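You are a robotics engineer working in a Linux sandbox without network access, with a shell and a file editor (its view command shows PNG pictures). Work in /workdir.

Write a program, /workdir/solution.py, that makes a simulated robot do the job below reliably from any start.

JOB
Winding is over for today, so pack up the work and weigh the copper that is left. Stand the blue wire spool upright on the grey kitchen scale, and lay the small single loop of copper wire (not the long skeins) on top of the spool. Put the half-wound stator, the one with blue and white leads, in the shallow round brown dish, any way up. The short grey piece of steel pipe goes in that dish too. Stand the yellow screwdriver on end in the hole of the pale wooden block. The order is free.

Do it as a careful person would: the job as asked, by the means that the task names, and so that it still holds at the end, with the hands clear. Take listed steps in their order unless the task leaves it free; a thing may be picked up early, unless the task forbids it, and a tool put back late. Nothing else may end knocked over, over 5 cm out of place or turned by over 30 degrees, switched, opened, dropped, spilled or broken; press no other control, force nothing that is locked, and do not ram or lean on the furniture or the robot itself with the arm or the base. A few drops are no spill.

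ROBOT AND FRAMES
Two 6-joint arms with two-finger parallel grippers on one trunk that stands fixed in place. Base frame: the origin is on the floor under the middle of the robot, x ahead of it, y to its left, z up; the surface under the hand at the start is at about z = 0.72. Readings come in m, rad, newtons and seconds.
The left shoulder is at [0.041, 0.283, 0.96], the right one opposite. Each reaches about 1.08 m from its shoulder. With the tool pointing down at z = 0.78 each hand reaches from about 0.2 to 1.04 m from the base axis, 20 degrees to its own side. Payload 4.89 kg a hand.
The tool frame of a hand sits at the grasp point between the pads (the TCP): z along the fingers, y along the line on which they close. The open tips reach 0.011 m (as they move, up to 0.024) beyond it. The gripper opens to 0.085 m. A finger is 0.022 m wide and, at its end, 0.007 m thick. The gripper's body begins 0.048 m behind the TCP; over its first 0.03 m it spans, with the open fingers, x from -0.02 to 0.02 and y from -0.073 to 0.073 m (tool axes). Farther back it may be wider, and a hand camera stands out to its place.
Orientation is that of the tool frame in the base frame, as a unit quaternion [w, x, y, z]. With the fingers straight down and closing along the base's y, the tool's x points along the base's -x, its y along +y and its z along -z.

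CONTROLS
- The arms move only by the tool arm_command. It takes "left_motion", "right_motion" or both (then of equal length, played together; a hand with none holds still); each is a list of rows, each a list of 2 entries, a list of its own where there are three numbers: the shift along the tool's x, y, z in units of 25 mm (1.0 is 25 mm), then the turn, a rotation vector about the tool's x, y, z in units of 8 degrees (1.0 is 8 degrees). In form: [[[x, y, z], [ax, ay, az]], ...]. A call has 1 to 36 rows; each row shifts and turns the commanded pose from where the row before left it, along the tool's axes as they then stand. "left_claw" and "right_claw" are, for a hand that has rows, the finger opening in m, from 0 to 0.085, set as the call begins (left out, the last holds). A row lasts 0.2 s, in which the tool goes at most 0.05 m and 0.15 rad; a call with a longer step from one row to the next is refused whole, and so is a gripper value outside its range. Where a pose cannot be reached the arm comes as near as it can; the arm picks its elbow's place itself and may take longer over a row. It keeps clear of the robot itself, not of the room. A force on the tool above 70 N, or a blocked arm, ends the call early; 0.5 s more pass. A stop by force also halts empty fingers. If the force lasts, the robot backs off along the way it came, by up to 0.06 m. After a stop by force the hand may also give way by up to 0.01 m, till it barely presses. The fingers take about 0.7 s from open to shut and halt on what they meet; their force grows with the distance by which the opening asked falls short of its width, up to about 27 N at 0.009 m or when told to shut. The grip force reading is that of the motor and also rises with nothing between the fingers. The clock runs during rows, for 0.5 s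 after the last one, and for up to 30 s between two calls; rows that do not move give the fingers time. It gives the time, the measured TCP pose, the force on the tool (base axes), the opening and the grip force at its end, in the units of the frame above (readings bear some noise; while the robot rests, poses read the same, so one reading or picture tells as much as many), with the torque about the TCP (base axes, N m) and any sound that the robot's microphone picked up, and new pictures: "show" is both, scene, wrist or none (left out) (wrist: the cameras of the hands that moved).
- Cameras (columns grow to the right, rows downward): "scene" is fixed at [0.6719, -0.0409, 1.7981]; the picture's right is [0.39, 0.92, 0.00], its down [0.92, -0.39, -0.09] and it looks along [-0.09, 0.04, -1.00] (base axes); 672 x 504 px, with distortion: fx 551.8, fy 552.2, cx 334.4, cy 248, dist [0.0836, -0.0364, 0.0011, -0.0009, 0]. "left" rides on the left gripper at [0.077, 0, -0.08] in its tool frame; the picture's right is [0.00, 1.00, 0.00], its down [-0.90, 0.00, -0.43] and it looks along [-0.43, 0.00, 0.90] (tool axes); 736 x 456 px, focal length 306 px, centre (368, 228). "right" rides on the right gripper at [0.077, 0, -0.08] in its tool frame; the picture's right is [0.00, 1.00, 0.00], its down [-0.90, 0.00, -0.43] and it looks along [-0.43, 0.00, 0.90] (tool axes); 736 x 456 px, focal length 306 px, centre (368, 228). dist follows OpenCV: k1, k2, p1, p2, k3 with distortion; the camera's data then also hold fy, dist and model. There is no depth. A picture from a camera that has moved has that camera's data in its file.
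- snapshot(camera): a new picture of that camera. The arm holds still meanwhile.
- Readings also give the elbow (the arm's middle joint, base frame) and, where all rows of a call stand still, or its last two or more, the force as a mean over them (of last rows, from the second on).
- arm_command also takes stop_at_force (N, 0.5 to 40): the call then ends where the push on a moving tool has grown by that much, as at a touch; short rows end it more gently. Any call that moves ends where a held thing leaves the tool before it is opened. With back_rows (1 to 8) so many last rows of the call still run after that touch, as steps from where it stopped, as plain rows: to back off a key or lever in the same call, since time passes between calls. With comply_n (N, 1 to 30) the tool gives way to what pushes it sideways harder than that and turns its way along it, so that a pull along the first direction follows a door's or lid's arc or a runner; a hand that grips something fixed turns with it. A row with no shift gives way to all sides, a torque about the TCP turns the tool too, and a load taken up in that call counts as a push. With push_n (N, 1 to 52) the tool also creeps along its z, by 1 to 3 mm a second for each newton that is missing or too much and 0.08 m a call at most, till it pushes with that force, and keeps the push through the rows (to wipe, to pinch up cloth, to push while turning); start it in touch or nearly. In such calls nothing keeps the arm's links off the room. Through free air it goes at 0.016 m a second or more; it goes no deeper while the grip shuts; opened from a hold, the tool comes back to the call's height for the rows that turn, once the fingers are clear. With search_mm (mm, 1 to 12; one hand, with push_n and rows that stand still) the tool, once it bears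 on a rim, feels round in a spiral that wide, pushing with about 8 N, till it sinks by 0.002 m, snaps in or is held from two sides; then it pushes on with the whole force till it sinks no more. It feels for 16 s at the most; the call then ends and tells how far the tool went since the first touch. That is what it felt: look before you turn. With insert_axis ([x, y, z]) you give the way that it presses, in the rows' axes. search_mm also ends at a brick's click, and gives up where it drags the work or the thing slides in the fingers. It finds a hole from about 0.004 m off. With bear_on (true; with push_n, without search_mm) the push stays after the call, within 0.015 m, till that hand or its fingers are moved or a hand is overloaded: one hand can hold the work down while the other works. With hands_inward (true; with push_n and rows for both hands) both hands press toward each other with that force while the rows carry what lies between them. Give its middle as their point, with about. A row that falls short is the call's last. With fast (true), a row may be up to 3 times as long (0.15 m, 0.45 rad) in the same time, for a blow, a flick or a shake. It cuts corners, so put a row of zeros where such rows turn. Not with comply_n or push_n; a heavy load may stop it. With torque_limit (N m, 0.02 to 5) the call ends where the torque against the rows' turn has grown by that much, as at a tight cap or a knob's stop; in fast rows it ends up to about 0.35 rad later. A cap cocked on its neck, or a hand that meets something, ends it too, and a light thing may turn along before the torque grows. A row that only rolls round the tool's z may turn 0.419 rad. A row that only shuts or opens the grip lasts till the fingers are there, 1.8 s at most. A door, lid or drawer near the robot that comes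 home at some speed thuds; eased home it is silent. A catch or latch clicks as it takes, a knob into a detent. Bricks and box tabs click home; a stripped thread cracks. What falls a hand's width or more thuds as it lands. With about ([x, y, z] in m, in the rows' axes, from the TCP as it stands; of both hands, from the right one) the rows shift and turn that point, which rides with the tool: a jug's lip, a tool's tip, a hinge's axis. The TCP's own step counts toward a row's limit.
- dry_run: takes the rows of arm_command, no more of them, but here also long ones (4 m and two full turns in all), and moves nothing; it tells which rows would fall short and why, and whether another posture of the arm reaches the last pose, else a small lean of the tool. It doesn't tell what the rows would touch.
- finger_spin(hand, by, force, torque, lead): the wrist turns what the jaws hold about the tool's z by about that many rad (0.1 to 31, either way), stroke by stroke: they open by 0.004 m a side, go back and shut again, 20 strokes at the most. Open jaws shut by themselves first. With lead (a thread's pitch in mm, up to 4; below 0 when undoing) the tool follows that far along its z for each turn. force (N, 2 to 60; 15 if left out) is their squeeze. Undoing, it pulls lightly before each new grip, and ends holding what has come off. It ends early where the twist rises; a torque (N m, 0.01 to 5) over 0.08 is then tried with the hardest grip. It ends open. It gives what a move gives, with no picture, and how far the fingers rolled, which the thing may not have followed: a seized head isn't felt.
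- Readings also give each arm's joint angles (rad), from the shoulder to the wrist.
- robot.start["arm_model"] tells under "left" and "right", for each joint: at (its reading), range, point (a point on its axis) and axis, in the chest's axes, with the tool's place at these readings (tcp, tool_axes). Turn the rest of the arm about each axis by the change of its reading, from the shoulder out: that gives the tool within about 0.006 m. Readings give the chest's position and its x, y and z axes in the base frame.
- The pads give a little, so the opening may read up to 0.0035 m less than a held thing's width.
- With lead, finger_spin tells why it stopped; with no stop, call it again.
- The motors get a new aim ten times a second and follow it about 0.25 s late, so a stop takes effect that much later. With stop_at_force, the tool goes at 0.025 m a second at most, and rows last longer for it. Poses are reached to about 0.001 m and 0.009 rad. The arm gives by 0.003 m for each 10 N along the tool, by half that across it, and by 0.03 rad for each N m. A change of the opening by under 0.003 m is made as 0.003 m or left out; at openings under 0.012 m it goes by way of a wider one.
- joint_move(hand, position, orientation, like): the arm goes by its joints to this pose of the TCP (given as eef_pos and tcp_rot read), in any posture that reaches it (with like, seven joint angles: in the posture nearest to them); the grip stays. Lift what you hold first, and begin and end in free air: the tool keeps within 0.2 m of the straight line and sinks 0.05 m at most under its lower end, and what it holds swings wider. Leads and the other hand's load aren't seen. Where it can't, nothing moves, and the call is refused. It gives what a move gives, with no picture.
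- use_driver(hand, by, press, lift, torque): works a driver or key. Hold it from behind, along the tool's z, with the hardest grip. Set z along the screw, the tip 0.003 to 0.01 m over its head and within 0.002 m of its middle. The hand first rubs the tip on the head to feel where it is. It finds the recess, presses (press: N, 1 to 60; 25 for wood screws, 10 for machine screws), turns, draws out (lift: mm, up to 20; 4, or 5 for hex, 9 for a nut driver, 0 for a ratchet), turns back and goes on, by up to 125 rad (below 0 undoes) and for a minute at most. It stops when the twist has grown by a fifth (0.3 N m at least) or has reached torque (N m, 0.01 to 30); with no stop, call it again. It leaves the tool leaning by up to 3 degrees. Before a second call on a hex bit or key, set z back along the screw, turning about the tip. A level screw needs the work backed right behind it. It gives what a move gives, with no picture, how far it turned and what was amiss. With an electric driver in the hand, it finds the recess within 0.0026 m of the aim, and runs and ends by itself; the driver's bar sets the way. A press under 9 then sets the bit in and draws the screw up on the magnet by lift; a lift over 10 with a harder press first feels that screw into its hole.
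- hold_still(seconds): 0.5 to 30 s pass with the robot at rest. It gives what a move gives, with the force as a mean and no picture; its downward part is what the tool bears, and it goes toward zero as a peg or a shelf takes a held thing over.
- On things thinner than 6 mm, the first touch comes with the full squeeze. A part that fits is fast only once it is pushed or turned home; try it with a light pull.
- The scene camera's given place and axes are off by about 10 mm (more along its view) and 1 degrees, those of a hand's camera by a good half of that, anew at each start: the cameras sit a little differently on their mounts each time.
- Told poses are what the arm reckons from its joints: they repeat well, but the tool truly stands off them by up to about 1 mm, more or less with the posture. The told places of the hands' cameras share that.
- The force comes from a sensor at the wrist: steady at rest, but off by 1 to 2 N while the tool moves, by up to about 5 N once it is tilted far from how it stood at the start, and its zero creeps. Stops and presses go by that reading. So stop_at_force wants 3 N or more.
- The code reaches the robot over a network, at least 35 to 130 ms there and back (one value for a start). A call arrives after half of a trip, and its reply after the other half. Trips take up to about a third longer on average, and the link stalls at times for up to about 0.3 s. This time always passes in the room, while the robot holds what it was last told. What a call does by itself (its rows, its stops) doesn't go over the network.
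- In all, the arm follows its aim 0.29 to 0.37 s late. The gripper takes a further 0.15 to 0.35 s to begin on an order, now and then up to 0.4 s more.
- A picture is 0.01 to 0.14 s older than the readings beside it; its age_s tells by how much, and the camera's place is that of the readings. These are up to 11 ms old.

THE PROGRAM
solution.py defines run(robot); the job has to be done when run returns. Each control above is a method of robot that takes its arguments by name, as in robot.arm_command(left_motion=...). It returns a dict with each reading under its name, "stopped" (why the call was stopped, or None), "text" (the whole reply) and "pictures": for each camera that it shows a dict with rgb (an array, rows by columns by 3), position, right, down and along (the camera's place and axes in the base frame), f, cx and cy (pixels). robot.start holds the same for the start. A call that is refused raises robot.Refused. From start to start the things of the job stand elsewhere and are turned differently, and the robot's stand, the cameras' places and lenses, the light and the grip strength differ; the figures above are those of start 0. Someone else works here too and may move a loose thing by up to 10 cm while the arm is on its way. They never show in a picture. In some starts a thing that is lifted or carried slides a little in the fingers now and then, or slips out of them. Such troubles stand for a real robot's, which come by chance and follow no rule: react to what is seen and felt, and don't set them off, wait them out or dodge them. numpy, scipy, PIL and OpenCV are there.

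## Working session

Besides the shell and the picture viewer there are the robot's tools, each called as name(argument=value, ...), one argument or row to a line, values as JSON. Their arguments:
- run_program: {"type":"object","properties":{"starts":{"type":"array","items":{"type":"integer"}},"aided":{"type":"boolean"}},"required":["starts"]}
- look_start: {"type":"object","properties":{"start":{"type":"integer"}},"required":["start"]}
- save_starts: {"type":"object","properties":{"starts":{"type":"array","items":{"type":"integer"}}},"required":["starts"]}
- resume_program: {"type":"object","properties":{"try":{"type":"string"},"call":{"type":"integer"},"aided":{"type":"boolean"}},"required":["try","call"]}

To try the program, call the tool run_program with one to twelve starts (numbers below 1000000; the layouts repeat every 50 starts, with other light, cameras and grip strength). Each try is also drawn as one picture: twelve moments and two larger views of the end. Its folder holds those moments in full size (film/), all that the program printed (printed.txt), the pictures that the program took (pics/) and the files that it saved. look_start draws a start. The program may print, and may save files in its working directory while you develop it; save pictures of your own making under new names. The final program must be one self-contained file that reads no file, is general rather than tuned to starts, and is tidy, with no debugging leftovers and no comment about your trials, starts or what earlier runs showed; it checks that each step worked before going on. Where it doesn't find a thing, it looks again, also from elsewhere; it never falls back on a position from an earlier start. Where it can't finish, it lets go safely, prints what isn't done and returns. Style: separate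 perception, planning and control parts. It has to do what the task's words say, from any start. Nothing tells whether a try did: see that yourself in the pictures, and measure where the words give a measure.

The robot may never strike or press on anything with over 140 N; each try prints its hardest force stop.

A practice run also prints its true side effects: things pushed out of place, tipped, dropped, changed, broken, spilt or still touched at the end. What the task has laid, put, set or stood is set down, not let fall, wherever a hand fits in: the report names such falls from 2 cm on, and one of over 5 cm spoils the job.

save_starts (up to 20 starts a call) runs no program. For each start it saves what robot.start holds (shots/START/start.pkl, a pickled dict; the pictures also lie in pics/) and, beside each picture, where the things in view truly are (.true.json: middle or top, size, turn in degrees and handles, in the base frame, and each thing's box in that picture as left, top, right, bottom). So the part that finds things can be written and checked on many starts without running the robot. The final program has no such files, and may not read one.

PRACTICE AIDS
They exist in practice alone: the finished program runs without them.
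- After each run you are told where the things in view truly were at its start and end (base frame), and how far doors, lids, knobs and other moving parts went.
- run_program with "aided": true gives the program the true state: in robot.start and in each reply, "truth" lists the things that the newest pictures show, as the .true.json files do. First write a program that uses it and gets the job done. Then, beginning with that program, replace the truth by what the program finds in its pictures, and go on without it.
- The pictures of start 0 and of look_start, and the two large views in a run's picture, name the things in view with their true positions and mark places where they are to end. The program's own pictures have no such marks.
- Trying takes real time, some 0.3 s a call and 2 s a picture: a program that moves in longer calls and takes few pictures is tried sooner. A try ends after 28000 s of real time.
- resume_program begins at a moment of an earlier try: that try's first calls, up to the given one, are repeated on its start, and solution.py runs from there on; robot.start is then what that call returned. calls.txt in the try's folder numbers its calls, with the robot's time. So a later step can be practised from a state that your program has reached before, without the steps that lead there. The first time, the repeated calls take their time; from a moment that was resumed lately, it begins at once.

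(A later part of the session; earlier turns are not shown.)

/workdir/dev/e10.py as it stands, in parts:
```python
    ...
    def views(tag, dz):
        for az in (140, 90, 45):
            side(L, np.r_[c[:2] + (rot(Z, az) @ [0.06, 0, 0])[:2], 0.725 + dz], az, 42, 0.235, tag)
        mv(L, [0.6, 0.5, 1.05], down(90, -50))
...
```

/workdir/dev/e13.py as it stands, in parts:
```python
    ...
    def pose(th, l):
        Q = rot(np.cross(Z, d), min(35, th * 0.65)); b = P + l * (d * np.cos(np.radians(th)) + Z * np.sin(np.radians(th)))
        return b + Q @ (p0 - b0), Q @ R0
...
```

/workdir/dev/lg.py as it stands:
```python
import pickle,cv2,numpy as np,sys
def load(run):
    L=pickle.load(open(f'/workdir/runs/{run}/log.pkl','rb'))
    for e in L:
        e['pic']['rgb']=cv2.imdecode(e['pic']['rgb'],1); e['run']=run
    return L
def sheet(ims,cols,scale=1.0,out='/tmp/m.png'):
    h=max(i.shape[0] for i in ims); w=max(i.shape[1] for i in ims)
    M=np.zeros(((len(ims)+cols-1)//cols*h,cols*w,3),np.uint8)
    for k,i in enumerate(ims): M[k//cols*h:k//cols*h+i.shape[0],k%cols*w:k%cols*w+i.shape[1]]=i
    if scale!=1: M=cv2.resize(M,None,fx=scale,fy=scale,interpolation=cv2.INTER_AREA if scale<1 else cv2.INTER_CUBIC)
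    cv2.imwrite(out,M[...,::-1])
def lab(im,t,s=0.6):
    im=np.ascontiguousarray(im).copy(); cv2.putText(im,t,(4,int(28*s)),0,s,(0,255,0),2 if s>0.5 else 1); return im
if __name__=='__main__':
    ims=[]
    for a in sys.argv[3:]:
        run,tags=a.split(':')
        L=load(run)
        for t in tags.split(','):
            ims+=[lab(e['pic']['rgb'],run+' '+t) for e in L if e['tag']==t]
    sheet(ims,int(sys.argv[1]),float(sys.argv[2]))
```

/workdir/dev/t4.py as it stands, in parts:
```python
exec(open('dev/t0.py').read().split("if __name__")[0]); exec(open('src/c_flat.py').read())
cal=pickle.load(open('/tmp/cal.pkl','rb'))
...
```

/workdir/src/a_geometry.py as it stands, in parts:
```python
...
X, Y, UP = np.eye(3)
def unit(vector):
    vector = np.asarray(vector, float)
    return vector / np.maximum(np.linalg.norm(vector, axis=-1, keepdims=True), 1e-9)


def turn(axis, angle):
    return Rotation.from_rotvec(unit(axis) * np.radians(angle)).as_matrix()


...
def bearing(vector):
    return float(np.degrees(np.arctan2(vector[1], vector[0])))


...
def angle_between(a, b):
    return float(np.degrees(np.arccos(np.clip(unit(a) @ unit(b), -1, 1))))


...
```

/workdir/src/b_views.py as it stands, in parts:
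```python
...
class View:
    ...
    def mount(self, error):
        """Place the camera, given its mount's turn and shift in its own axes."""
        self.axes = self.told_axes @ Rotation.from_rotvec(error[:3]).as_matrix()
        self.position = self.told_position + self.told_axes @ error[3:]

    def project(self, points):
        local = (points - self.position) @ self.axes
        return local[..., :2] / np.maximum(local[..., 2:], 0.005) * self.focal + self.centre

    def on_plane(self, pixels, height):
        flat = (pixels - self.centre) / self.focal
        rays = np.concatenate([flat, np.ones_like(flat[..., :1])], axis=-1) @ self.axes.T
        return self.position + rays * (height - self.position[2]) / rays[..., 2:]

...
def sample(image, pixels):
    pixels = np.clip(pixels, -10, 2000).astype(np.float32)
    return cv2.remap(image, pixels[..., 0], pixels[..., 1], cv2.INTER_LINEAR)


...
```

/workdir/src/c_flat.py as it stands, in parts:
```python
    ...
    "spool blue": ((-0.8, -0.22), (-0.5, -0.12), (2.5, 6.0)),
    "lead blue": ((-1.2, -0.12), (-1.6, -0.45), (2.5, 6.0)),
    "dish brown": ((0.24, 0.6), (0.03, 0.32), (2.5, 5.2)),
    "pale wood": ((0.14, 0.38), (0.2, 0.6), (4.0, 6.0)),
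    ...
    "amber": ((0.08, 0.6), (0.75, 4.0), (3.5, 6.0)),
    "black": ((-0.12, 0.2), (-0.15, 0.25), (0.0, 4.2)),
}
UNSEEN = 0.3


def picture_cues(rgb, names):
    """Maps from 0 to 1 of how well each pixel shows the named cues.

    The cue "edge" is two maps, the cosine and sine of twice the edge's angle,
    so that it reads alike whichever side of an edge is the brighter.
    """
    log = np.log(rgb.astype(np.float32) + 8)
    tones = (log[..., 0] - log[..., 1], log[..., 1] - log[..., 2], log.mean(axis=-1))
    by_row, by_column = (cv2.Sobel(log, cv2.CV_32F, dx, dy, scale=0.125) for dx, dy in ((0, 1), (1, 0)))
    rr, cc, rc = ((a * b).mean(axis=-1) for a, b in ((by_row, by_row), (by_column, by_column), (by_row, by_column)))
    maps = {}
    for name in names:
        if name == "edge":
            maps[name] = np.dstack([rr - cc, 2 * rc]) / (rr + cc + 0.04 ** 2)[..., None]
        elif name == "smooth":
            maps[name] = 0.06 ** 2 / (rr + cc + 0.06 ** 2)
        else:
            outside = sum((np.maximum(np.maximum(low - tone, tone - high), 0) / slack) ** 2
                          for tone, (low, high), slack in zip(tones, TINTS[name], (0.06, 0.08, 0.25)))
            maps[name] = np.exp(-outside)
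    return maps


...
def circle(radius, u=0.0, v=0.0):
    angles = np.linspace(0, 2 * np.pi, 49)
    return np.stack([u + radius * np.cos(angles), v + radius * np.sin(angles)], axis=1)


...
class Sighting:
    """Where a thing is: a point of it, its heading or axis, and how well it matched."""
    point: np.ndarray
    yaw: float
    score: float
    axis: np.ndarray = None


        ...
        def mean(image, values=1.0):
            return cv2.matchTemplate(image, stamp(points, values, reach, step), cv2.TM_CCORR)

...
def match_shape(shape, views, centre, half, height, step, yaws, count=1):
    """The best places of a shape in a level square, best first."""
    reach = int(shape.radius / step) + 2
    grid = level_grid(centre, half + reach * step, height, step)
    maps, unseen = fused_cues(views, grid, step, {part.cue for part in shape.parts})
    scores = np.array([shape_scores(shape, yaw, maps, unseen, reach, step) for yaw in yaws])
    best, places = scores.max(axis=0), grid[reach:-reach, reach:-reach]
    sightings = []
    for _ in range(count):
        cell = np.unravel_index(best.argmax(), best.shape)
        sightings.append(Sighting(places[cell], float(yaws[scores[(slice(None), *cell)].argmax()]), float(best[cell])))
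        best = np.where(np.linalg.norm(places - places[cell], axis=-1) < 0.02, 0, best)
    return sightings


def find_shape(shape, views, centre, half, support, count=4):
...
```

View /tmp/m.png

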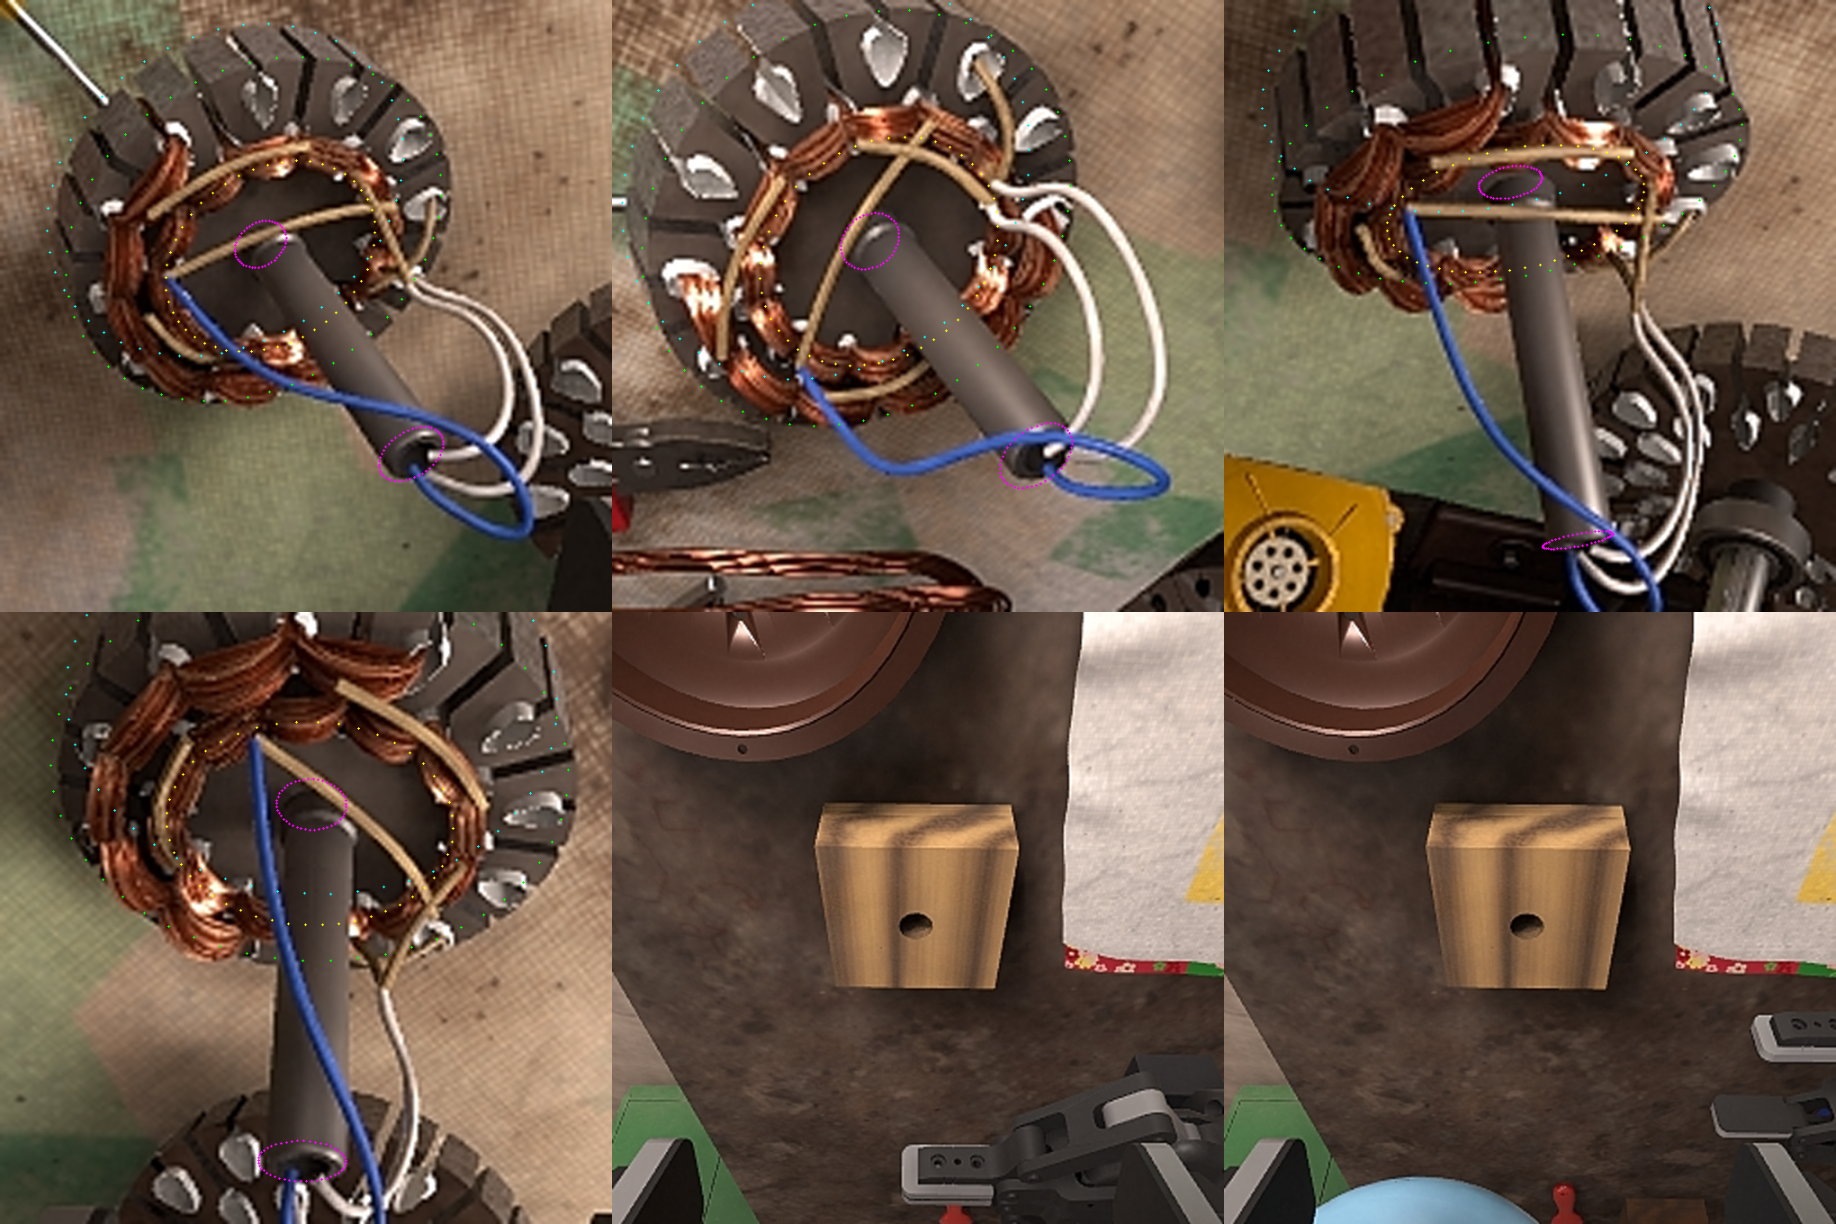

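```bash
cd /workdir; python3 - <<'EOF'
s=open('src/c_flat.py').read()
s=s.replace('''    "black": ((-0.12, 0.2), (-0.15, 0.25), (0.0, 4.2)),
''','''    "black": ((-0.12, 0.2), (-0.15, 0.25), (0.0, 4.2)),
    "white": ((-0.08, 0.15), (-0.12, 0.15), (5.0, 6.0)),
    "turquoise": ((-1.0, -0.12), (-0.12, 0.15), (4.5, 6.0)),
''')
open('src/c_flat.py','w').write(s)
EOF
cat > src/d_solid.py <<'EOF'

# ---------------------------------------------------------------- bodies in space

@dataclass
class Strand:
    """A line in a body's own frame that shows a tint, or edges at `radius` to both sides of it."""
    cue: str
    points: np.ndarray
    tangents: np.ndarray
    radius: float
    weight: float


def strand(cue, *paths, radius=0.0, weight=1.0, count=16):
    """Evenly spaced points along paths that are given in millimetres."""
    points, tangents = [], []
    for path in map(np.asarray, paths):
        lengths = np.r_[0, np.cumsum(np.linalg.norm(np.diff(path, axis=0), axis=1))]
        knots = np.stack([np.interp(np.linspace(0, lengths[-1], count + 1), lengths, c) for c in path.T], axis=1)
        points.append((knots[1:] + knots[:-1]) / 2000)
        tangents.append(unit(np.diff(knots, axis=0)))
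    return Strand(cue, np.vstack(points), np.vstack(tangents), radius / 1000, weight)


def ring(radius, height):
    return np.c_[circle(radius), np.full(49, height)]


def spine(start, end):
    return (0, 0, start), (0, 0, end)


# The stator's frame sits half way along its shaft, with z toward the long end and x toward the blue lead.
BLUE_LEAD = ((29.5, -0.5, -6), (29, -2, 5), (28, -4, 20), (25.5, -6.5, 35), (20, -9, 47), (12, -11, 53),
             (3, -12, 59), (-3, -12, 66), (-10, -8, 74), (-13, -1, 78), (-9, 4, 74), (-3, 3, 67), (0, 2, 61))
WHITE_LEADS = (((-27, -6, 5), (-34, -10, 17), (-38, -12, 30), (-37, -11, 45), (-29, -10, 58), (-18, -7, 67)),
               ((-24, -6, 10), (-26, -7, 22), (-28, -5, 35), (-26, -2, 48), (-20, -1, 58), (-10, 0, 64)))
STATOR = [
    strand("lead blue", BLUE_LEAD, count=30, weight=2), strand("white", *WHITE_LEADS, count=8, weight=0.5),
    strand("copper", ring(27, -13)), strand("edge", spine(-10, 58), radius=6.8, count=8),
    strand("edge", ring(51, -18), count=24), strand("edge", spine(-40, -19), radius=51, count=3, weight=0.5)]
STATOR_HULL = np.vstack([ring(51, -18), ring(51, -41), ring(7, -60), ring(7, 60)]) / 1000

# The screwdriver's frame sits at its middle, with z toward the tip.
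SCREWDRIVER = [
    strand("black", spine(-79, -52), count=6), strand("amber", spine(-95, -83), spine(-48, -5), count=5),
    strand("turquoise", spine(24, 32), count=3, weight=0.5),
    strand("edge", spine(-80, -51), radius=10.7, count=6), strand("edge", spine(-48, -15), radius=9, count=6),
    strand("edge", spine(4, 53), radius=3.7, count=8), strand("edge", spine(57, 96), radius=2, count=8),
    strand("edge", ring(10.5, -81), ring(10.5, -50), count=8, weight=0.5)]


def body_maps(view, body, blur):
    """The cues that a body needs, widened by `blur` pixels, and where the view is clear."""
    maps = picture_cues(cv2.GaussianBlur(view.rgb, (0, 0), 0.6), {line.cue for line in body})
    kernel = cv2.getStructuringElement(cv2.MORPH_ELLIPSE, (2 * int(blur) + 1,) * 2)
    clear = view.clear()
    for name, image in maps.items():
        if name == "edge":
            maps[name] = cv2.GaussianBlur(image, (0, 0), blur) * clear[..., None]
        else:
            maps[name] = cv2.GaussianBlur(cv2.dilate(image, kernel), (0, 0), blur) * clear
    return maps, clear


def body_scores(body, views, cue_maps, points, rotations):
    """The weighted geometric mean of the strands' matches, for each pose."""
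    total = 0.0
    for line in body:
        places = points[:, None] + line.points @ rotations.transpose(0, 2, 1)
        tangents = line.tangents @ rotations.transpose(0, 2, 1)
        matches, weights = 0.2 * UNSEEN, 0.2
        for view, (maps, clear) in zip(views, cue_maps):
            if line.cue == "edge":
                side = line.radius * unit(np.cross(tangents, places - view.position))
                outline = np.hstack([places + side, places - side])
                pixels = view.project(outline)
                step = unit(view.project(outline + 0.001 * np.hstack([tangents, tangents])) - pixels)
                twice = np.stack([step[..., 0] ** 2 - step[..., 1] ** 2, -2 * step[..., 0] * step[..., 1]], axis=-1)
                match = (sample(maps["edge"], pixels) * twice).sum(axis=-1)
            else:
                pixels = view.project(places)
                match = sample(maps[line.cue], pixels)
            matches, weights = matches + match.mean(axis=1), weights + sample(clear, pixels).mean(axis=1)
        total = total + line.weight * np.log(np.clip(matches / weights, 0, 1) + 0.05)
    return np.exp(total / sum(line.weight for line in body))


def fit_body(body, views, points, rotations):
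    """Breed the given poses, on ever sharper cues, into the one that best matches the views."""
    random = np.random.default_rng(0)
    for blur, shift, twist, kept in ((4, 0.004, 8, 100), (2, 0.002, 4, 30), (1, 0.0007, 1.5, 10)):
        cue_maps = [body_maps(view, body, blur) for view in views]
        for _ in range(8):
            scores = body_scores(body, views, cue_maps, points, rotations)
            best = np.argsort(-scores)[:kept]
            parents = np.resize(best, 500)
            spread = np.r_[np.zeros(kept), random.uniform(0.1, 1.3, 500 - kept)][:, None]
            points = points[parents] + spread * random.normal(0, shift, (500, 3))
            twists = spread * random.normal(0, np.radians(twist), (500, 3))
            rotations = rotations[parents] @ Rotation.from_rotvec(twists).as_matrix()
    return Sighting(points[0], rotations[0], float(scores.max()))


def poses_near(sighting, shift, twist, count=2000):
    random = np.random.default_rng(0)
    twists = Rotation.from_rotvec(random.normal(0, np.radians(twist), (count, 3))).as_matrix()
    return sighting.point + random.normal(0, shift, (count, 3)), sighting.axes @ twists


def find_stator(views, centre, half, support):
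    """Try resting poses whose blue lead runs through a thin blue streak of some picture."""
    random = np.random.default_rng(0)
    lead, count = STATOR[0].points, 30000 // len(views)
    points, rotations = [], []
    for view in views:
        blue = picture_cues(view.rgb, ["lead blue"])["lead blue"] * view.clear()
        wide = cv2.dilate(cv2.morphologyEx(blue, cv2.MORPH_OPEN, np.ones((9, 9), np.uint8)), np.ones((9, 9), np.uint8))
        pixels = np.argwhere(blue - wide > 0.5)[:, ::-1]
        pixels = pixels[np.abs(view.on_plane(pixels, support + 0.09) - centre)[:, :2].max(axis=1) < half + 0.08]
        if len(pixels):
            tilts = np.where(random.random(count) < 0.6, 24, random.uniform(0, 130, count))
            angles = np.c_[random.uniform(0, 360, count), tilts, random.uniform(0, 360, count)]
            turned = Rotation.from_euler("ZYZ", angles, degrees=True).as_matrix()
            offsets = np.einsum("nij,nj->ni", turned, random.choice(lead, count))
            heights = support - (turned[:, 2] @ STATOR_HULL.T).min(axis=1) + offsets[:, 2]
            points.append(view.on_plane(random.choice(pixels, count), heights[:, None]) - offsets)
            rotations.append(turned)
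    if not points:
        return []
    points, rotations = np.vstack(points), np.vstack(rotations)
    tinted = [line for line in STATOR if line.cue != "edge"]
    rough = body_scores(tinted, views, [body_maps(view, tinted, 5) for view in views], points, rotations)
    best = np.argsort(-rough)[:500]
    return [fit_body(STATOR, views, points[best], rotations[best])]
EOF
python3 - <<'EOF'
s=open('/workdir/src/c_flat.py').read()
s=s.replace('''    """Where a thing is: a point of it, its heading or axis, and how well it matched."""
    point: np.ndarray
    yaw: float
    score: float
    axis: np.ndarray = None
''','''    """Where a thing's own frame is, and how well the thing matched there."""
    point: np.ndarray
    axes: np.ndarray
    score: float = 0.0

    @property
    def yaw(self):
        return bearing(self.axes[:, 0])
''')
s=s.replace('''        sightings.append(Sighting(places[cell], float(yaws[scores[(slice(None), *cell)].argmax()]), float(best[cell])))
''','''        yaw = yaws[scores[:, cell[0], cell[1]].argmax()]
        sightings.append(Sighting(places[cell], turn(UP, yaw), float(best[cell])))
''')
open('/workdir/src/c_flat.py','w').write(s)
EOF
cat > dev/t5.py <<'EOF'
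exec(open('dev/t0.py').read().split("if __name__")[0]); exec(open('src/c_flat.py').read()); exec(open('src/d_solid.py').read())
cal=pickle.load(open('/tmp/cal.pkl','rb'))
ax=unit([0.283,0.29,0.914])
for r in cal:
    L=load(r); m,z=cal[r]
    for tags,half in ((['survey%d'%k for k in range(5)],.45),(['st_a','st_b','st_c'],.12),(['st_a','st_b'],.12),(['st_pre'],.12),(['st_done'],.12),(['sp_a','sp_b'],.12)):
        E=[e for e in L if e['tag'] in tags]; V=[view(e) for e in E]
        if not E: continue
        for v in V: v.mount(m[v.side])
        tr=E[-1]['truth']['half-wound stator']; c=np.array(tr['centre'])
        t=time.time(); S=find_stator(V,np.array([0.62,0,0]) if half>.2 else c+[.02,.02,0] if tags[0]!='sp_a' else np.array([.85,.1,0]),half,z)
        print(r[9:],tags[-1],len(V),'%.1fs'%(time.time()-t),*['%.2f %s tilt %.0f (%d) axerr %.1f'%(s.score,((s.point-c)*1e3).round(1),angle_between(s.axes[:,2],UP),tr['tilt'],angle_between(s.axes[:,2],ax)) for s in S])
EOF
python3 dev/t5.py
```

```text
1 survey4 10 3.5s 0.38 [ -84.6 -590.5  -11.7] tilt 117 (24) axerr 93.9
1 st_c 3 1.1s 0.60 [-1.5 -0.1 -1.8] tilt 25 (24) axerr 1.0
1 st_b 2 0.8s 0.60 [-1.3  0.6 -0.5] tilt 25 (24) axerr 1.2
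1 st_pre 1 0.5s 0.60 [-3.5 -3.6  2.2] tilt 25 (24) axerr 1.3
1 st_done 1 0.5s 0.52 [-6.  -0.3  7.6] tilt 8 (0) axerr 24.3
1 sp_b 2 0.8s 0.24 [653.  243.6  -2.5] tilt 57 (0) axerr 71.9
4 survey4 10 3.5s 0.57 [-0.4  0.2 -0.3] tilt 24 (24) axerr 1.0
4 st_c 3 1.2s 0.61 [-0.2  0.1  0.5] tilt 25 (24) axerr 1.5
4 st_b 2 0.8s 0.62 [-0.5  0.7  1.1] tilt 25 (24) axerr 2.0
4 st_pre 1 0.5s 0.52 [-138.5  302.2  -24.2] tilt 124 (24) axerr 141.4
4 st_done 1 0.5s 0.54 [ 0.5  6.3 -8. ] tilt 24 (22) axerr 46.1
4 sp_b 2 0.8s 0.33 [282.8 281.4  13. ] tilt 20 (22) axerr 40.6
5 survey4 10 3.5s 0.47 [ -52.9 -578.4  -25.3] tilt 109 (24) axerr 98.2
5 st_c 3 1.2s 0.47 [-180.6  191.3    7.7] tilt 65 (24) axerr 67.5
5 st_b 2 0.9s 0.61 [-1.   0.9 -0.1] tilt 25 (24) axerr 1.0
5 st_pre 1 0.5s 0.49 [-31.3 290.6  -5.6] tilt 87 (24) axerr 108.9
5 st_done 1 0.5s 0.42 [  2.7  -1.5 -13.5] tilt 58 (22) axerr 33.7
5 sp_b 2 0.9s 0.29 [424.2 258.3  18.9] tilt 37 (22) axerr 61.1
17 survey4 10 3.7s 0.50 [ -67.8 -590.4  -20. ] tilt 96 (24) axerr 80.4
17 st_c 3 1.2s 0.60 [-0.3  1.5  1. ] tilt 25 (24) axerr 1.2
17 st_b 2 0.9s 0.61 [-0.2  2.2  1.7] tilt 25 (24) axerr 1.7
17 st_pre 1 0.5s 0.60 [-0.5  0.8  4.5] tilt 25 (24) axerr 1.3
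17 st_done 1 0.5s 0.48 [13.  -2.2 -2.2] tilt 24 (0) axerr 28.5
17 sp_b 2 0.9s 0.23 [519.8 176.2 -38.2] tilt 114 (0) axerr 95.6
```

```bash
cd /workdir; python3 - <<'EOF'
s=open('src/c_flat.py').read()
s=s.replace('''    "lead blue": ((-1.2, -0.12), (-1.6, -0.45), (2.5, 6.0)),
''','')
s=s.replace('''        elif name == "smooth":
''','''        elif name == "blue streak":
            blue = np.clip(-tones[1], 0, 0.6)
            wide = cv2.morphologyEx(cv2.morphologyEx(blue, cv2.MORPH_CLOSE, np.ones((3, 3))), cv2.MORPH_OPEN,
                                    np.ones((9, 9)))
            maps[name] = np.clip((blue - wide - 0.15) / 0.2, 0, 1)
        elif name == "smooth":
''')
open('src/c_flat.py','w').write(s)
s=open('src/d_solid.py').read()
s=s.replace('strand("lead blue"','strand("blue streak"')
s=s.replace('''        blue = picture_cues(view.rgb, ["lead blue"])["lead blue"] * view.clear()
        wide = cv2.dilate(cv2.morphologyEx(blue, cv2.MORPH_OPEN, np.ones((9, 9), np.uint8)), np.ones((9, 9), np.uint8))
        pixels = np.argwhere(blue - wide > 0.5)[:, ::-1]
''','''        pixels = np.argwhere(body_maps(view, STATOR[:1], 0.5)[0]["blue streak"] > 0.5)[:, ::-1]
''')
s=s.replace('''    best = np.argsort(-rough)[:500]
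    return [fit_body(STATOR, views, points[best], rotations[best])]
''','''    sightings = []
    for _ in range(count):
        near = np.linalg.norm(points - points[rough.argmax()], axis=1) < 0.06
        best = np.argsort(-rough * near)[:500]
        sightings.append(fit_body(STATOR, views, points[best], rotations[best]))
        rough[near] = 0
    return sorted(sightings, key=lambda sighting: -sighting.score)
''')
s=s.replace('def find_stator(views, centre, half, support):','def find_stator(views, centre, half, support, count=2):')
s=s.replace('lead, count = STATOR[0].points, 30000 // len(views)','lead, tries = STATOR[0].points, 30000 // len(views)')
a=s.index('            tilts = '); b=s.index('            rotations.append(turned)')
s=s[:a]+s[a:b].replace('count','tries')+s[b:]
open('src/d_solid.py','w').write(s)
EOF
python3 dev/t5.py | sed 's/ axerr/ ae/g'
```

```text
1 survey4 10 6.2s 0.59 [-1.2 -0.4 -2.4] tilt 24 (24) ae 1.2 0.39 [ -91.1 -587.2   -8.2] tilt 115 (24) ae 92.0
1 st_c 3 2.0s 0.65 [-1.5 -0.1 -1.8] tilt 25 (24) ae 0.9 0.32 [187.4 132.2  -9.9] tilt 92 (24) ae 116.1
1 st_b 2 1.4s 0.65 [-1.4  0.4 -0.9] tilt 25 (24) ae 1.0 0.65 [-1.4  0.5 -0.8] tilt 25 (24) ae 1.2
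1 st_pre 1 0.8s 0.63 [-3.6 -3.9  3. ] tilt 24 (24) ae 1.1 0.41 [43.6 68.7  0.9] tilt 128 (24) ae 151.2
1 st_done 1 0.8s 0.59 [-2.6 -0.9  2.5] tilt 3 (0) ae 22.2 0.58 [-2.3 -0.5  1.5] tilt 3 (0) ae 22.3
1 sp_b 2 1.4s 0.43 [ 682.9 -131.6    2. ] tilt 53 (0) ae 72.8 0.36 [ 782.4 -253.2    5.9] tilt 113 (0) ae 93.1
4 survey4 10 6.0s 0.65 [-0.6  0.2 -0.2] tilt 24 (24) ae 0.9 0.34 [ 377.6 -368.   -28.5] tilt 100 (24) ae 113.5
4 st_c 3 1.9s 0.63 [-0.4  0.1  0.5] tilt 25 (24) ae 1.3 0.37 [-116.6  162.6   12.4] tilt 39 (24) ae 63.2
4 st_b 2 1.4s 0.64 [-0.3  0.7  1. ] tilt 25 (24) ae 1.8 0.43 [-161.   173.7   19.3] tilt 51 (24) ae 38.4
4 st_pre 1 0.7s 0.64 [-0.2 -0.6  3.9] tilt 25 (24) ae 1.6 0.55 [-96.2 185.1  -9.2] tilt 34 (24) ae 55.5
4 st_done 1 0.7s 0.62 [ 0.8 -0.1  5.7] tilt 21 (22) ae 44.2 0.61 [0.6 0.7 0.4] tilt 20 (22) ae 43.3
4 sp_b 2 1.4s 0.36 [ 330.1 -129.7  -25.6] tilt 125 (22) ae 116.2 0.35 [303.1 -75.7 -19.7] tilt 110 (22) ae 90.2
5 survey4 10 5.8s 0.61 [-0.8  0.3 -0.9] tilt 24 (24) ae 0.9 0.50 [-108.2 -509.3   -6.2] tilt 88 (24) ae 72.1
5 st_c 3 1.9s 0.63 [-0.8  0.6 -0.6] tilt 24 (24) ae 0.7 0.55 [-1.6  0.8 -0.5] tilt 25 (24) ae 1.1
5 st_b 2 1.3s 0.62 [-1.2  1.1  0.1] tilt 25 (24) ae 0.8 0.40 [-206.3  164.3   -9.8] tilt 119 (24) ae 96.3
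5 st_pre 1 0.7s 0.60 [-2.2 -1.1  1.8] tilt 26 (24) ae 2.2 0.42 [156.3  98.3  -2.7] tilt 128 (24) ae 132.1
5 st_done 1 0.7s 0.48 [  3.7   0.2 -16.2] tilt 58 (22) ae 34.0 0.42 [ 54.8 161.2  -7.5] tilt 101 (22) ae 107.7
5 sp_b 2 1.3s 0.47 [ 444.8 -178.3  -23.3] tilt 122 (22) ae 132.0 0.45 [ 427.3 -132.4   20.7] tilt 54 (22) ae 58.7
17 survey4 10 5.7s 0.63 [-0.3  1.2  0.9] tilt 24 (24) ae 1.2 0.51 [ -62.5 -600.4  -26.6] tilt 93 (24) ae 76.8
17 st_c 3 2.0s 0.62 [-0.3  1.5  0.9] tilt 24 (24) ae 1.0 0.27 [28.  58.1 13.2] tilt 14 (24) ae 37.3
17 st_b 2 1.3s 0.63 [-0.1  2.2  2.2] tilt 25 (24) ae 1.7 0.63 [-0.3  2.2  2. ] tilt 25 (24) ae 1.9
17 st_pre 1 0.7s 0.61 [-0.9  0.6  5.2] tilt 25 (24) ae 1.6 0.45 [ 97.9  72.6 -24.9] tilt 111 (24) ae 95.7
17 st_done 1 0.7s 0.56 [ 0.5  2.8 -1.1] tilt 1 (0) ae 23.4 0.51 [12.3 -7.2  0.7] tilt 13 (0) ae 26.9
17 sp_b 2 1.2s 0.42 [ 611.9 -104.     3.3] tilt 44 (0) ae 40.1 0.41 [ 657.4 -160.9   -2.7] tilt 78 (0) ae 70.8
```

```bash
cd /workdir; cat > dev/t6.py <<'EOF'
exec(open('dev/t0.py').read().split("if __name__")[0]); exec(open('src/c_flat.py').read()); exec(open('src/d_solid.py').read())
cal=pickle.load(open('/tmp/cal.pkl','rb'))
D=[]
for r in cal:
    L=load(r); m,z=cal[r]
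    for tags,half in ((['survey%d'%k for k in range(5)],.45),(['st_a','st_b','st_c','st_pre'],.12)):
        E=[e for e in L if e['tag'] in tags]; V=[view(e) for e in E]
        for v in V: v.mount(m[v.side])
        tr=E[-1]['truth']['half-wound stator']; c=np.array(tr['centre'])
        S=find_stator(V,np.array([0.62,0,0]) if half>.2 else c,half,z)
        M=[body_maps(v,STATOR,1) for v in V]
        for s in S: print(r[9:],len(V),'%.2f'%s.score,np.array([body_scores([l],V,M,s.point[None],s.axes[None])[0]-.05 for l in STATOR]),'T' if np.linalg.norm(s.point-c)<.01 else '')
        if half<.2: D.append((V,M,S[0]))
def sc(l): return np.mean([body_scores([l],V,M,s.point[None],s.axes[None])[0]-.05 for V,M,s in D])
for R in (49,50,51,52): print('rim',R,np.array([sc(strand('edge',ring(R,z),count=48)) for z in range(-46,-10,2)]))
print('shaft',np.array([sc(strand('edge',spine(-10,58),radius=R)) for R in (5.5,6,6.5,7,7.5)]))
print('wall',np.array([sc(strand('edge',spine(-38,-20),radius=R)) for R in (49,50,51,52)]))
for R in (24,26,28,30): print('cu',R,np.array([sc(strand('copper',ring(R,z),count=48)) for z in range(-18,-4,2)]))
EOF
python3 dev/t6.py
```

```text
1 10 0.59 [0.66 0.68 0.68 0.44 0.32 0.54] T
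1 10 0.39 [0.54 0.03 0.3  0.46 0.3  0.3 ] 
1 4 0.64 [0.88 0.59 0.68 0.44 0.39 0.33] T
1 4 0.64 [0.89 0.58 0.68 0.44 0.39 0.34] T
4 10 0.65 [0.85 0.63 0.65 0.52 0.34 0.47] T
4 10 0.34 [0.37 0.11 0.39 0.26 0.17 0.4 ] 
4 4 0.64 [0.88 0.6  0.65 0.54 0.38 0.24] T
4 4 0.50 [0.61 0.53 0.3  0.48 0.4  0.3 ] 
5 10 0.61 [0.71 0.64 0.7  0.5  0.32 0.47] T
5 10 0.50 [0.76 0.3  0.3  0.52 0.3  0.3 ] 
5 4 0.62 [0.89 0.43 0.69 0.5  0.34 0.3 ] T
5 4 0.32 [0.16 0.71 0.28 0.34 0.27 0.38] 
17 10 0.63 [0.76 0.57 0.77 0.49 0.32 0.47] T
17 10 0.51 [0.75 0.3  0.3  0.61 0.3  0.3 ] 
17 4 0.62 [0.89 0.42 0.71 0.49 0.34 0.29] T
17 4 0.62 [0.89 0.42 0.7  0.5  0.34 0.29] T
rim 49 [0.11 0.14 0.15 0.12 0.08 0.07 0.05 0.04 0.03 0.03 0.02 0.03 0.03 0.06 0.11 0.14 0.11 0.07]
rim 50 [0.08 0.11 0.16 0.16 0.13 0.1  0.07 0.06 0.07 0.07 0.05 0.06 0.1  0.17 0.2  0.18 0.11 0.06]
rim 51 [0.05 0.06 0.1  0.15 0.14 0.12 0.09 0.08 0.09 0.09 0.08 0.1  0.15 0.24 0.26 0.18 0.1  0.05]
rim 52 [0.03 0.03 0.05 0.08 0.12 0.11 0.1  0.09 0.08 0.08 0.09 0.1  0.15 0.22 0.21 0.14 0.08 0.05]
shaft [0.55 0.56 0.52 0.42 0.28]
wall [0.01 0.12 0.27 0.4 ]
cu 24 [0.4  0.4  0.43 0.43 0.39 0.37 0.36]
cu 26 [0.55 0.63 0.67 0.65 0.6  0.51 0.43]
cu 28 [0.69 0.75 0.75 0.73 0.68 0.59 0.51]
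cu 30 [0.72 0.76 0.75 0.73 0.7  0.64 0.55]
```

```bash
cd /workdir; python3 - <<'EOF'
s=open('src/d_solid.py').read()
s=s.replace('matches, weights = 0.2 * UNSEEN, 0.2','matches, weights = 0.01, 0.2')
s=s.replace('ring(27, -13)','ring(29, -15)').replace('radius=6.8','radius=6.2').replace('ring(51, -18), count=24','ring(51.3, -19), count=24').replace('radius=51,','radius=51.8,')
open('src/d_solid.py','w').write(s)
EOF
python3 dev/t5.py | sed 's/ axerr [0-9.]*//g; s/ tilt [0-9]* ([0-9]*)//g' | grep -v sp_b
cat > dev/t7.py <<'EOF'
exec(open('dev/t0.py').read().split("if __name__")[0]); exec(open('src/c_flat.py').read()); exec(open('src/d_solid.py').read())
cal=pickle.load(open('/tmp/cal.pkl','rb'))
ims=[]
for r in list(cal)[:3]:
    L=load(r); m,z=cal[r]
    for tags in (['sd_obs'],['sd_over'],['sd_obs','sd_over'],['sd_done']):
        E=[e for e in L if e['tag'] in tags]; V=[view(e) for e in E]
        for v in V: v.mount(m[v.side])
        tr=E[-1]['truth']['taped screwdriver']; c=np.array(tr['centre'])
        g=Sighting(c+[.005,-.005,.005],np.diag([1.,-1,-1])); s=fit_body(SCREWDRIVER,V,*poses_near(g,.008,10))
        M=[body_maps(v,SCREWDRIVER,1) for v in V]
        print(r[9:],tags,'%.2f'%s.score,(s.point-c)*1e3,round(angle_between(s.axes[:,2],-UP)),tr.get('tilt'),np.array([body_scores([l],V,M,s.point[None],s.axes[None])[0]-.05 for l in SCREWDRIVER]))
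        if len(tags)==1:
            im=V[0].rgb.copy()
            for zz in (-97,-81,-50,2,55,97):
                q=V[0].project(s.point+s.axes[:,2]*zz/1000); cv2.circle(im,tuple(np.round(q).astype(int)),1,(0,255,0),-1)
            ims.append(im)
sheet(ims,3,0.85)
EOF
python3 dev/t7.py
```

```text
1 survey4 10 5.7s 0.60 [-0.8 -0.1 -1.8] 0.35 [ -66.8 -549.3   -6.3]
1 st_c 3 1.8s 0.67 [-0.9  0.1 -1.7] 0.30 [205.1 121.  -47.1]
1 st_b 2 1.2s 0.66 [-1.   0.4 -1. ] 0.27 [  53.2 -116.8  -19. ]
1 st_pre 1 0.7s 0.60 [-3.2 -2.7  1.1] 0.34 [ 37.7  95.8 -15.3]
1 st_done 1 0.7s 0.57 [-2.6 -1.4  0.8] 0.41 [ -4.2  30.6 -20.8]
4 survey4 10 5.5s 0.67 [-0.1  0.5  0.4] 0.67 [-0.1  0.7  0.3]
4 st_c 3 1.8s 0.66 [0.2 0.4 0.6] 0.66 [0.3 0.5 0.7]
4 st_b 2 1.2s 0.66 [0.1 0.9 1.4] 0.66 [0.1 1.  1.4]
4 st_pre 1 0.7s 0.60 [ 0.2 -0.5  3.7] 0.47 [-92.2 183.9  -1.5]
4 st_done 1 0.7s 0.60 [0.8 0.2 3.1] 0.43 [-46.1 -33.  -23.6]
5 survey4 10 5.4s 0.63 [-0.4  0.8 -0.2] 0.29 [55.6 51.4  9.7]
5 st_c 3 1.9s 0.65 [-0.4  0.8 -0.4] 0.65 [-0.3  0.7 -0.4]
5 st_b 2 1.3s 0.64 [-0.5  1.  -0.1] 0.28 [  51.4 -114.8  -17.6]
5 st_pre 1 0.7s 0.57 [-1.   0.1  1.8] 0.33 [157.1 151.1 -18. ]
5 st_done 1 0.7s 0.44 [  4.2  -1.7 -11.4] 0.34 [ 35.5  55.4 -33.6]
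17 survey4 10 5.7s 0.64 [0.2 1.5 1.5] 0.26 [58.  47.8  3.2]
17 st_c 3 1.8s 0.66 [0.4 1.7 1.6] 0.27 [29.7 57.3 -1.5]
17 st_b 2 1.2s 0.66 [0.3 2.2 2.3] 0.28 [  53.2 -100.6  -11.1]
17 st_pre 1 0.7s 0.61 [-0.1  1.4  3.5] 0.39 [ 88.7  80.2 -32.5]
17 st_done 1 0.7s 0.57 [0.5 0.3 5.3] 0.45 [14.6 -5.9 -6.4]
1 ['sd_obs'] 0.45 [  0.02 -16.85 -12.82] 10 92 [0.84 0.59 0.01 0.58 0.18 0.65 0.41 0.33]
1 ['sd_over'] 0.46 [-10.65  -0.99 -11.21] 4 92 [0.84 0.74 0.01 0.45 0.3  0.61 0.56 0.09]
1 ['sd_obs', 'sd_over'] 0.45 [  0.52 -11.93  -0.01] 9 92 [0.87 0.65 0.01 0.41 0.23 0.62 0.52 0.19]
1 ['sd_done'] 0.58 [  3.18 -18.16 -17.2 ] 31 67 [0.83 0.84 0.82 0.59 0.69 0.47 0.21 0.19]
4 ['sd_obs'] 0.46 [  0.23 -10.37  -8.98] 2 92 [0.84 0.58 0.01 0.62 0.21 0.63 0.5  0.21]
4 ['sd_over'] 0.48 [-13.67  -0.43  -9.72] 6 92 [0.84 0.74 0.01 0.56 0.39 0.53 0.41 0.18]
4 ['sd_obs', 'sd_over'] 0.44 [  0.73 -14.63   2.07] 11 92 [0.91 0.63 0.01 0.46 0.23 0.56 0.39 0.19]
4 ['sd_done'] 0.59 [  3.41 -17.52 -15.43] 35 63 [0.84 0.82 0.83 0.63 0.67 0.45 0.2  0.31]
5 ['sd_obs'] 0.44 [  0.04 -20.26 -10.61] 8 92 [0.84 0.55 0.01 0.59 0.13 0.64 0.56 0.23]
5 ['sd_over'] 0.46 [-27.52  -1.95  10.26] 29 92 [0.84 0.66 0.01 0.39 0.24 0.55 0.63 0.25]
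5 ['sd_obs', 'sd_over'] 0.46 [  0.84 -13.49   2.36] 10 92 [0.83 0.64 0.01 0.51 0.2  0.61 0.52 0.26]
5 ['sd_done'] 0.60 [  4.04 -19.23 -17.15] 35 63 [0.84 0.84 0.8  0.63 0.69 0.51 0.18 0.33]
```

View /tmp/m.png

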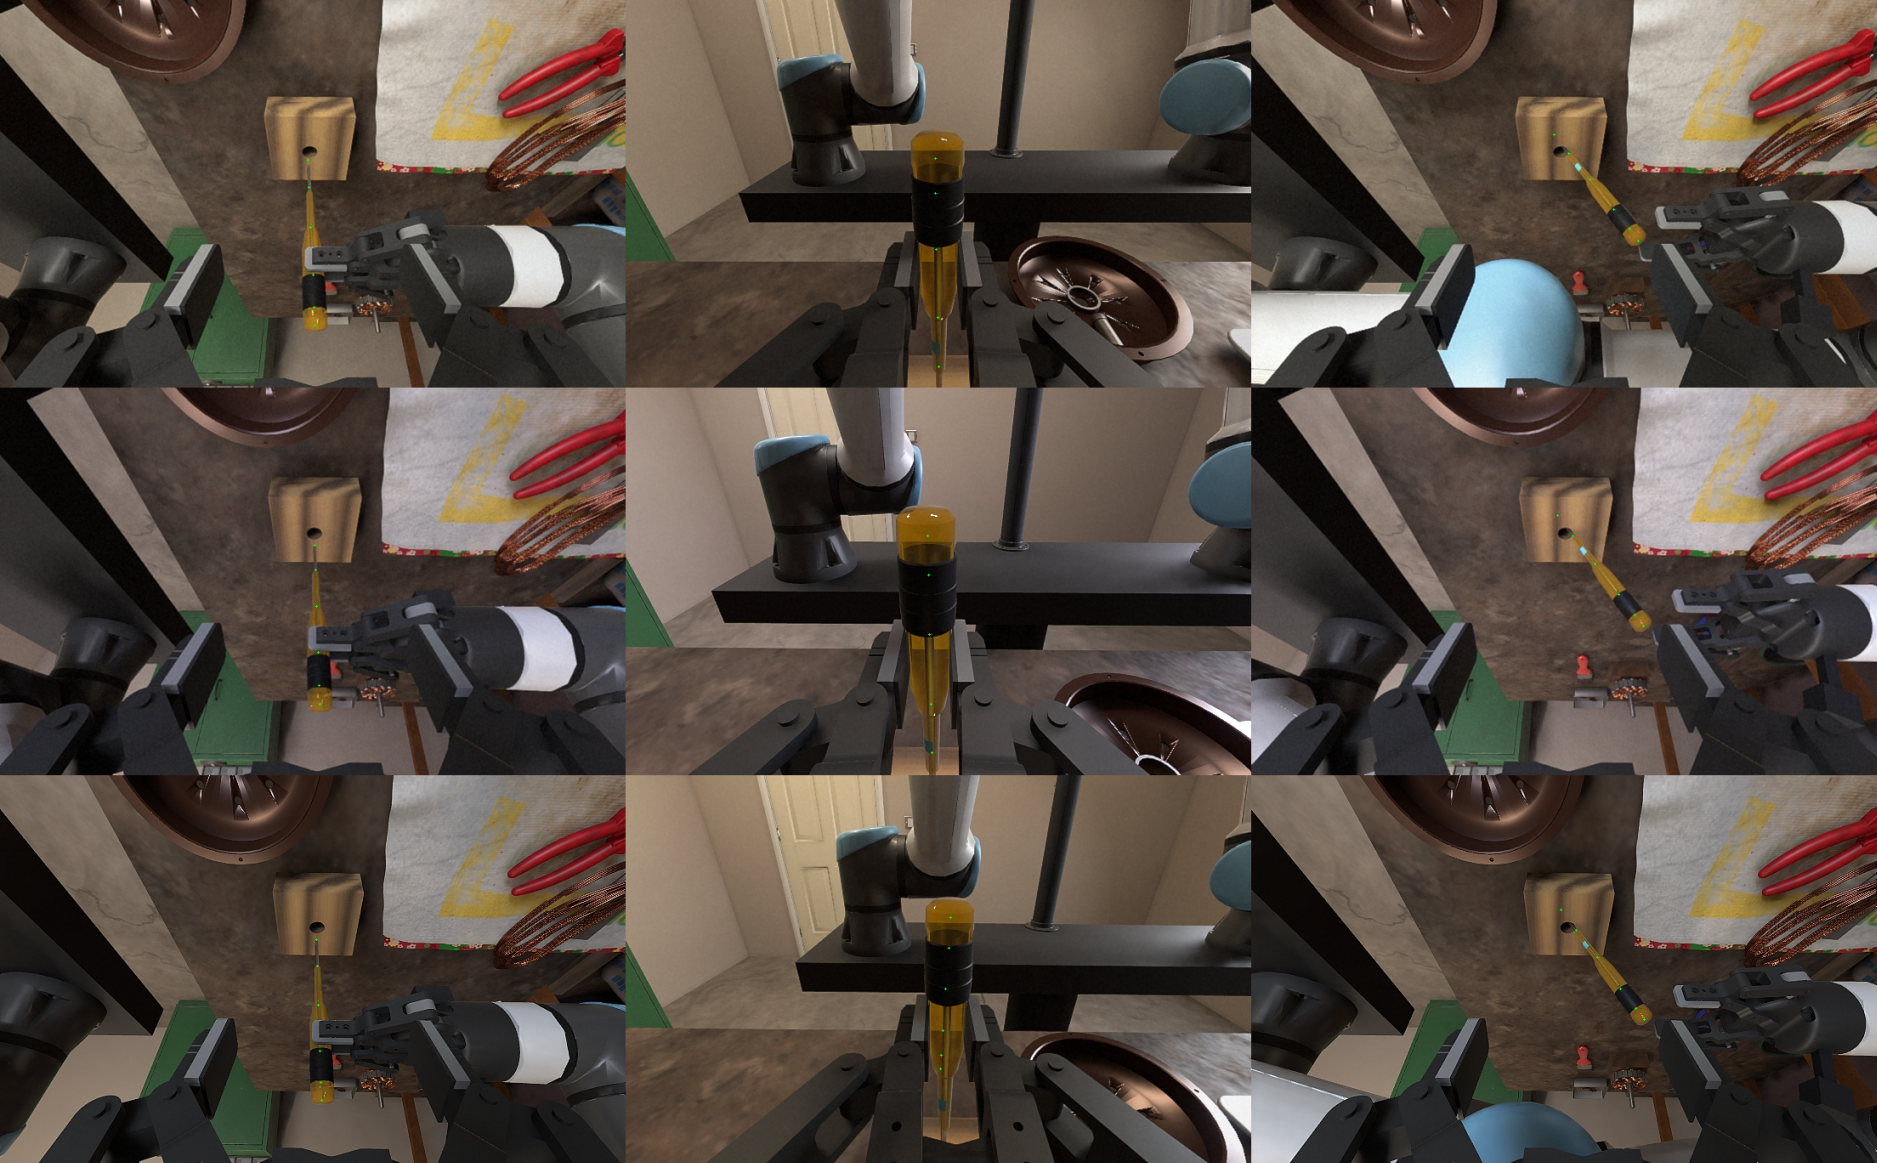

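```bash
cd /workdir; python3 - <<'EOF'
import sys; sys.path.insert(0,'dev')
from lg import *
import glob,json
for r in ['006_start1','006_start4','006_start5']:
    L=load(r)
    for e in L:
        if e['tag'] in ('sd_a','sd_obs','sd_done') or e is L[-1]: print(r,e['tag'],e['truth']['taped screwdriver'])
    print(e['truth']['pale winding stand'],e['truth']['pale winding stand bore'])
EOF
grep -h -i "screwdriver" runs/00[345]_start0/printed.txt | cut -c1-250 | tail -12; ls runs/004_start0 runs/005_start0 | head -30
```

```text
006_start1 sd_a {'name': 'taped screwdriver', 'centre': [0.756, -0.018, 0.729], 'size': [0.194, 0.019, 0.022], 'yaw': 21.0, 'tilt': 30, 'foot_top_z': [0.712, 0.747]}
006_start1 sd_obs {'name': 'taped screwdriver', 'centre': [0.501, -0.181, 0.888], 'size': [0.194, 0.019, 0.022], 'yaw': 173.0, 'tilt': 92, 'foot_top_z': [0.791, 0.985]}
006_start1 sd_done {'name': 'taped screwdriver', 'centre': [0.535, -0.178, 0.819], 'size': [0.194, 0.019, 0.022], 'yaw': -179.0, 'tilt': 67, 'foot_top_z': [0.726, 0.912]}
006_start1 sp_over {'name': 'taped screwdriver', 'centre': [0.535, -0.178, 0.819], 'size': [0.194, 0.019, 0.022], 'yaw': -179.0, 'tilt': 67, 'foot_top_z': [0.726, 0.912]}
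{'name': 'pale winding stand', 'centre': [0.5, -0.18, 0.742], 'size': [0.11, 0.11, 0.045], 'yaw': -90.0, 'tilt': 0, 'foot_top_z': [0.72, 0.765]} {'name': 'pale winding stand bore', 'top': [0.5, -0.18, 0.744], 'size': [0.019, 0.019], 'yaw': -90.0}
006_start4 sd_a {'name': 'taped screwdriver', 'centre': [0.706, -0.018, 0.729], 'size': [0.194, 0.019, 0.022], 'yaw': 21.0, 'tilt': 30, 'foot_top_z': [0.712, 0.747]}
006_start4 sd_obs {'name': 'taped screwdriver', 'centre': [0.453, -0.179, 0.887], 'size': [0.194, 0.019, 0.022], 'yaw': 170.0, 'tilt': 92, 'foot_top_z': [0.789, 0.984]}
006_start4 sd_done {'name': 'taped screwdriver', 'centre': [0.487, -0.183, 0.818], 'size': [0.194, 0.019, 0.022], 'yaw': 175.0, 'tilt': 63, 'foot_top_z': [0.726, 0.909]}
006_start4 sp_over {'name': 'taped screwdriver', 'centre': [0.487, -0.183, 0.818], 'size': [0.194, 0.019, 0.022], 'yaw': 175.0, 'tilt': 63, 'foot_top_z': [0.726, 0.909]}
{'name': 'pale winding stand', 'centre': [0.45, -0.18, 0.742], 'size': [0.11, 0.11, 0.045], 'yaw': -90.0, 'tilt': 0, 'foot_top_z': [0.72, 0.765]} {'name': 'pale winding stand bore', 'top': [0.45, -0.18, 0.744], 'size': [0.019, 0.019], 'yaw': -90.0}
006_start5 sd_a {'name': 'taped screwdriver', 'centre': [0.756, -0.118, 0.729], 'size': [0.194, 0.019, 0.022], 'yaw': 21.0, 'tilt': 30, 'foot_top_z': [0.712, 0.747]}
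006_start5 sd_obs {'name': 'taped screwdriver', 'centre': [0.502, -0.281, 0.887], 'size': [0.194, 0.019, 0.022], 'yaw': 172.0, 'tilt': 92, 'foot_top_z': [0.789, 0.984]}
006_start5 sd_done {'name': 'taped screwdriver', 'centre': [0.537, -0.283, 0.818], 'size': [0.194, 0.019, 0.022], 'yaw': 175.0, 'tilt': 63, 'foot_top_z': [0.726, 0.909]}
006_start5 co_done {'name': 'taped screwdriver', 'centre': [0.537, -0.283, 0.818], 'size': [0.194, 0.019, 0.022], 'yaw': 175.0, 'tilt': 63, 'foot_top_z': [0.726, 0.909]}
{'name': 'pale winding stand', 'centre': [0.5, -0.28, 0.742], 'size': [0.11, 0.11, 0.045], 'yaw': -90.0, 'tilt': 0, 'foot_top_z': [0.72, 0.765]} {'name': 'pale winding stand bore', 'top': [0.5, -0.28, 0.744], 'size': [0.019, 0.019], 'yaw': -90.0}
   TRUE {'name': 'taped screwdriver', 'centre': [0.7, -0.074, 0.83], 'size': [0.194, 0.019, 0.022], 'yaw': 17.0, 'tilt': 30, 'foot_top_z': [0.812, 0.847]}
   TRUE {'name': 'taped screwdriver', 'centre': [0.454, -0.23, 0.886], 'size': [0.194, 0.019, 0.022], 'yaw': 176.0, 'tilt': 92, 'foot_top_z': [0.789, 0.984]}
   TRUE {'name': 'taped screwdriver', 'centre': [0.486, -0.235, 0.819], 'size': [0.194, 0.019, 0.022], 'yaw': 171.0, 'tilt': 109, 'foot_top_z': [0.726, 0.912]}
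runs/004_start0:
calls.txt
film
film.png
pics
printed.txt
solution.py

runs/005_start0:
calls.txt
film
film.png
obs.pkl
pics
printed.txt
solution.py
```

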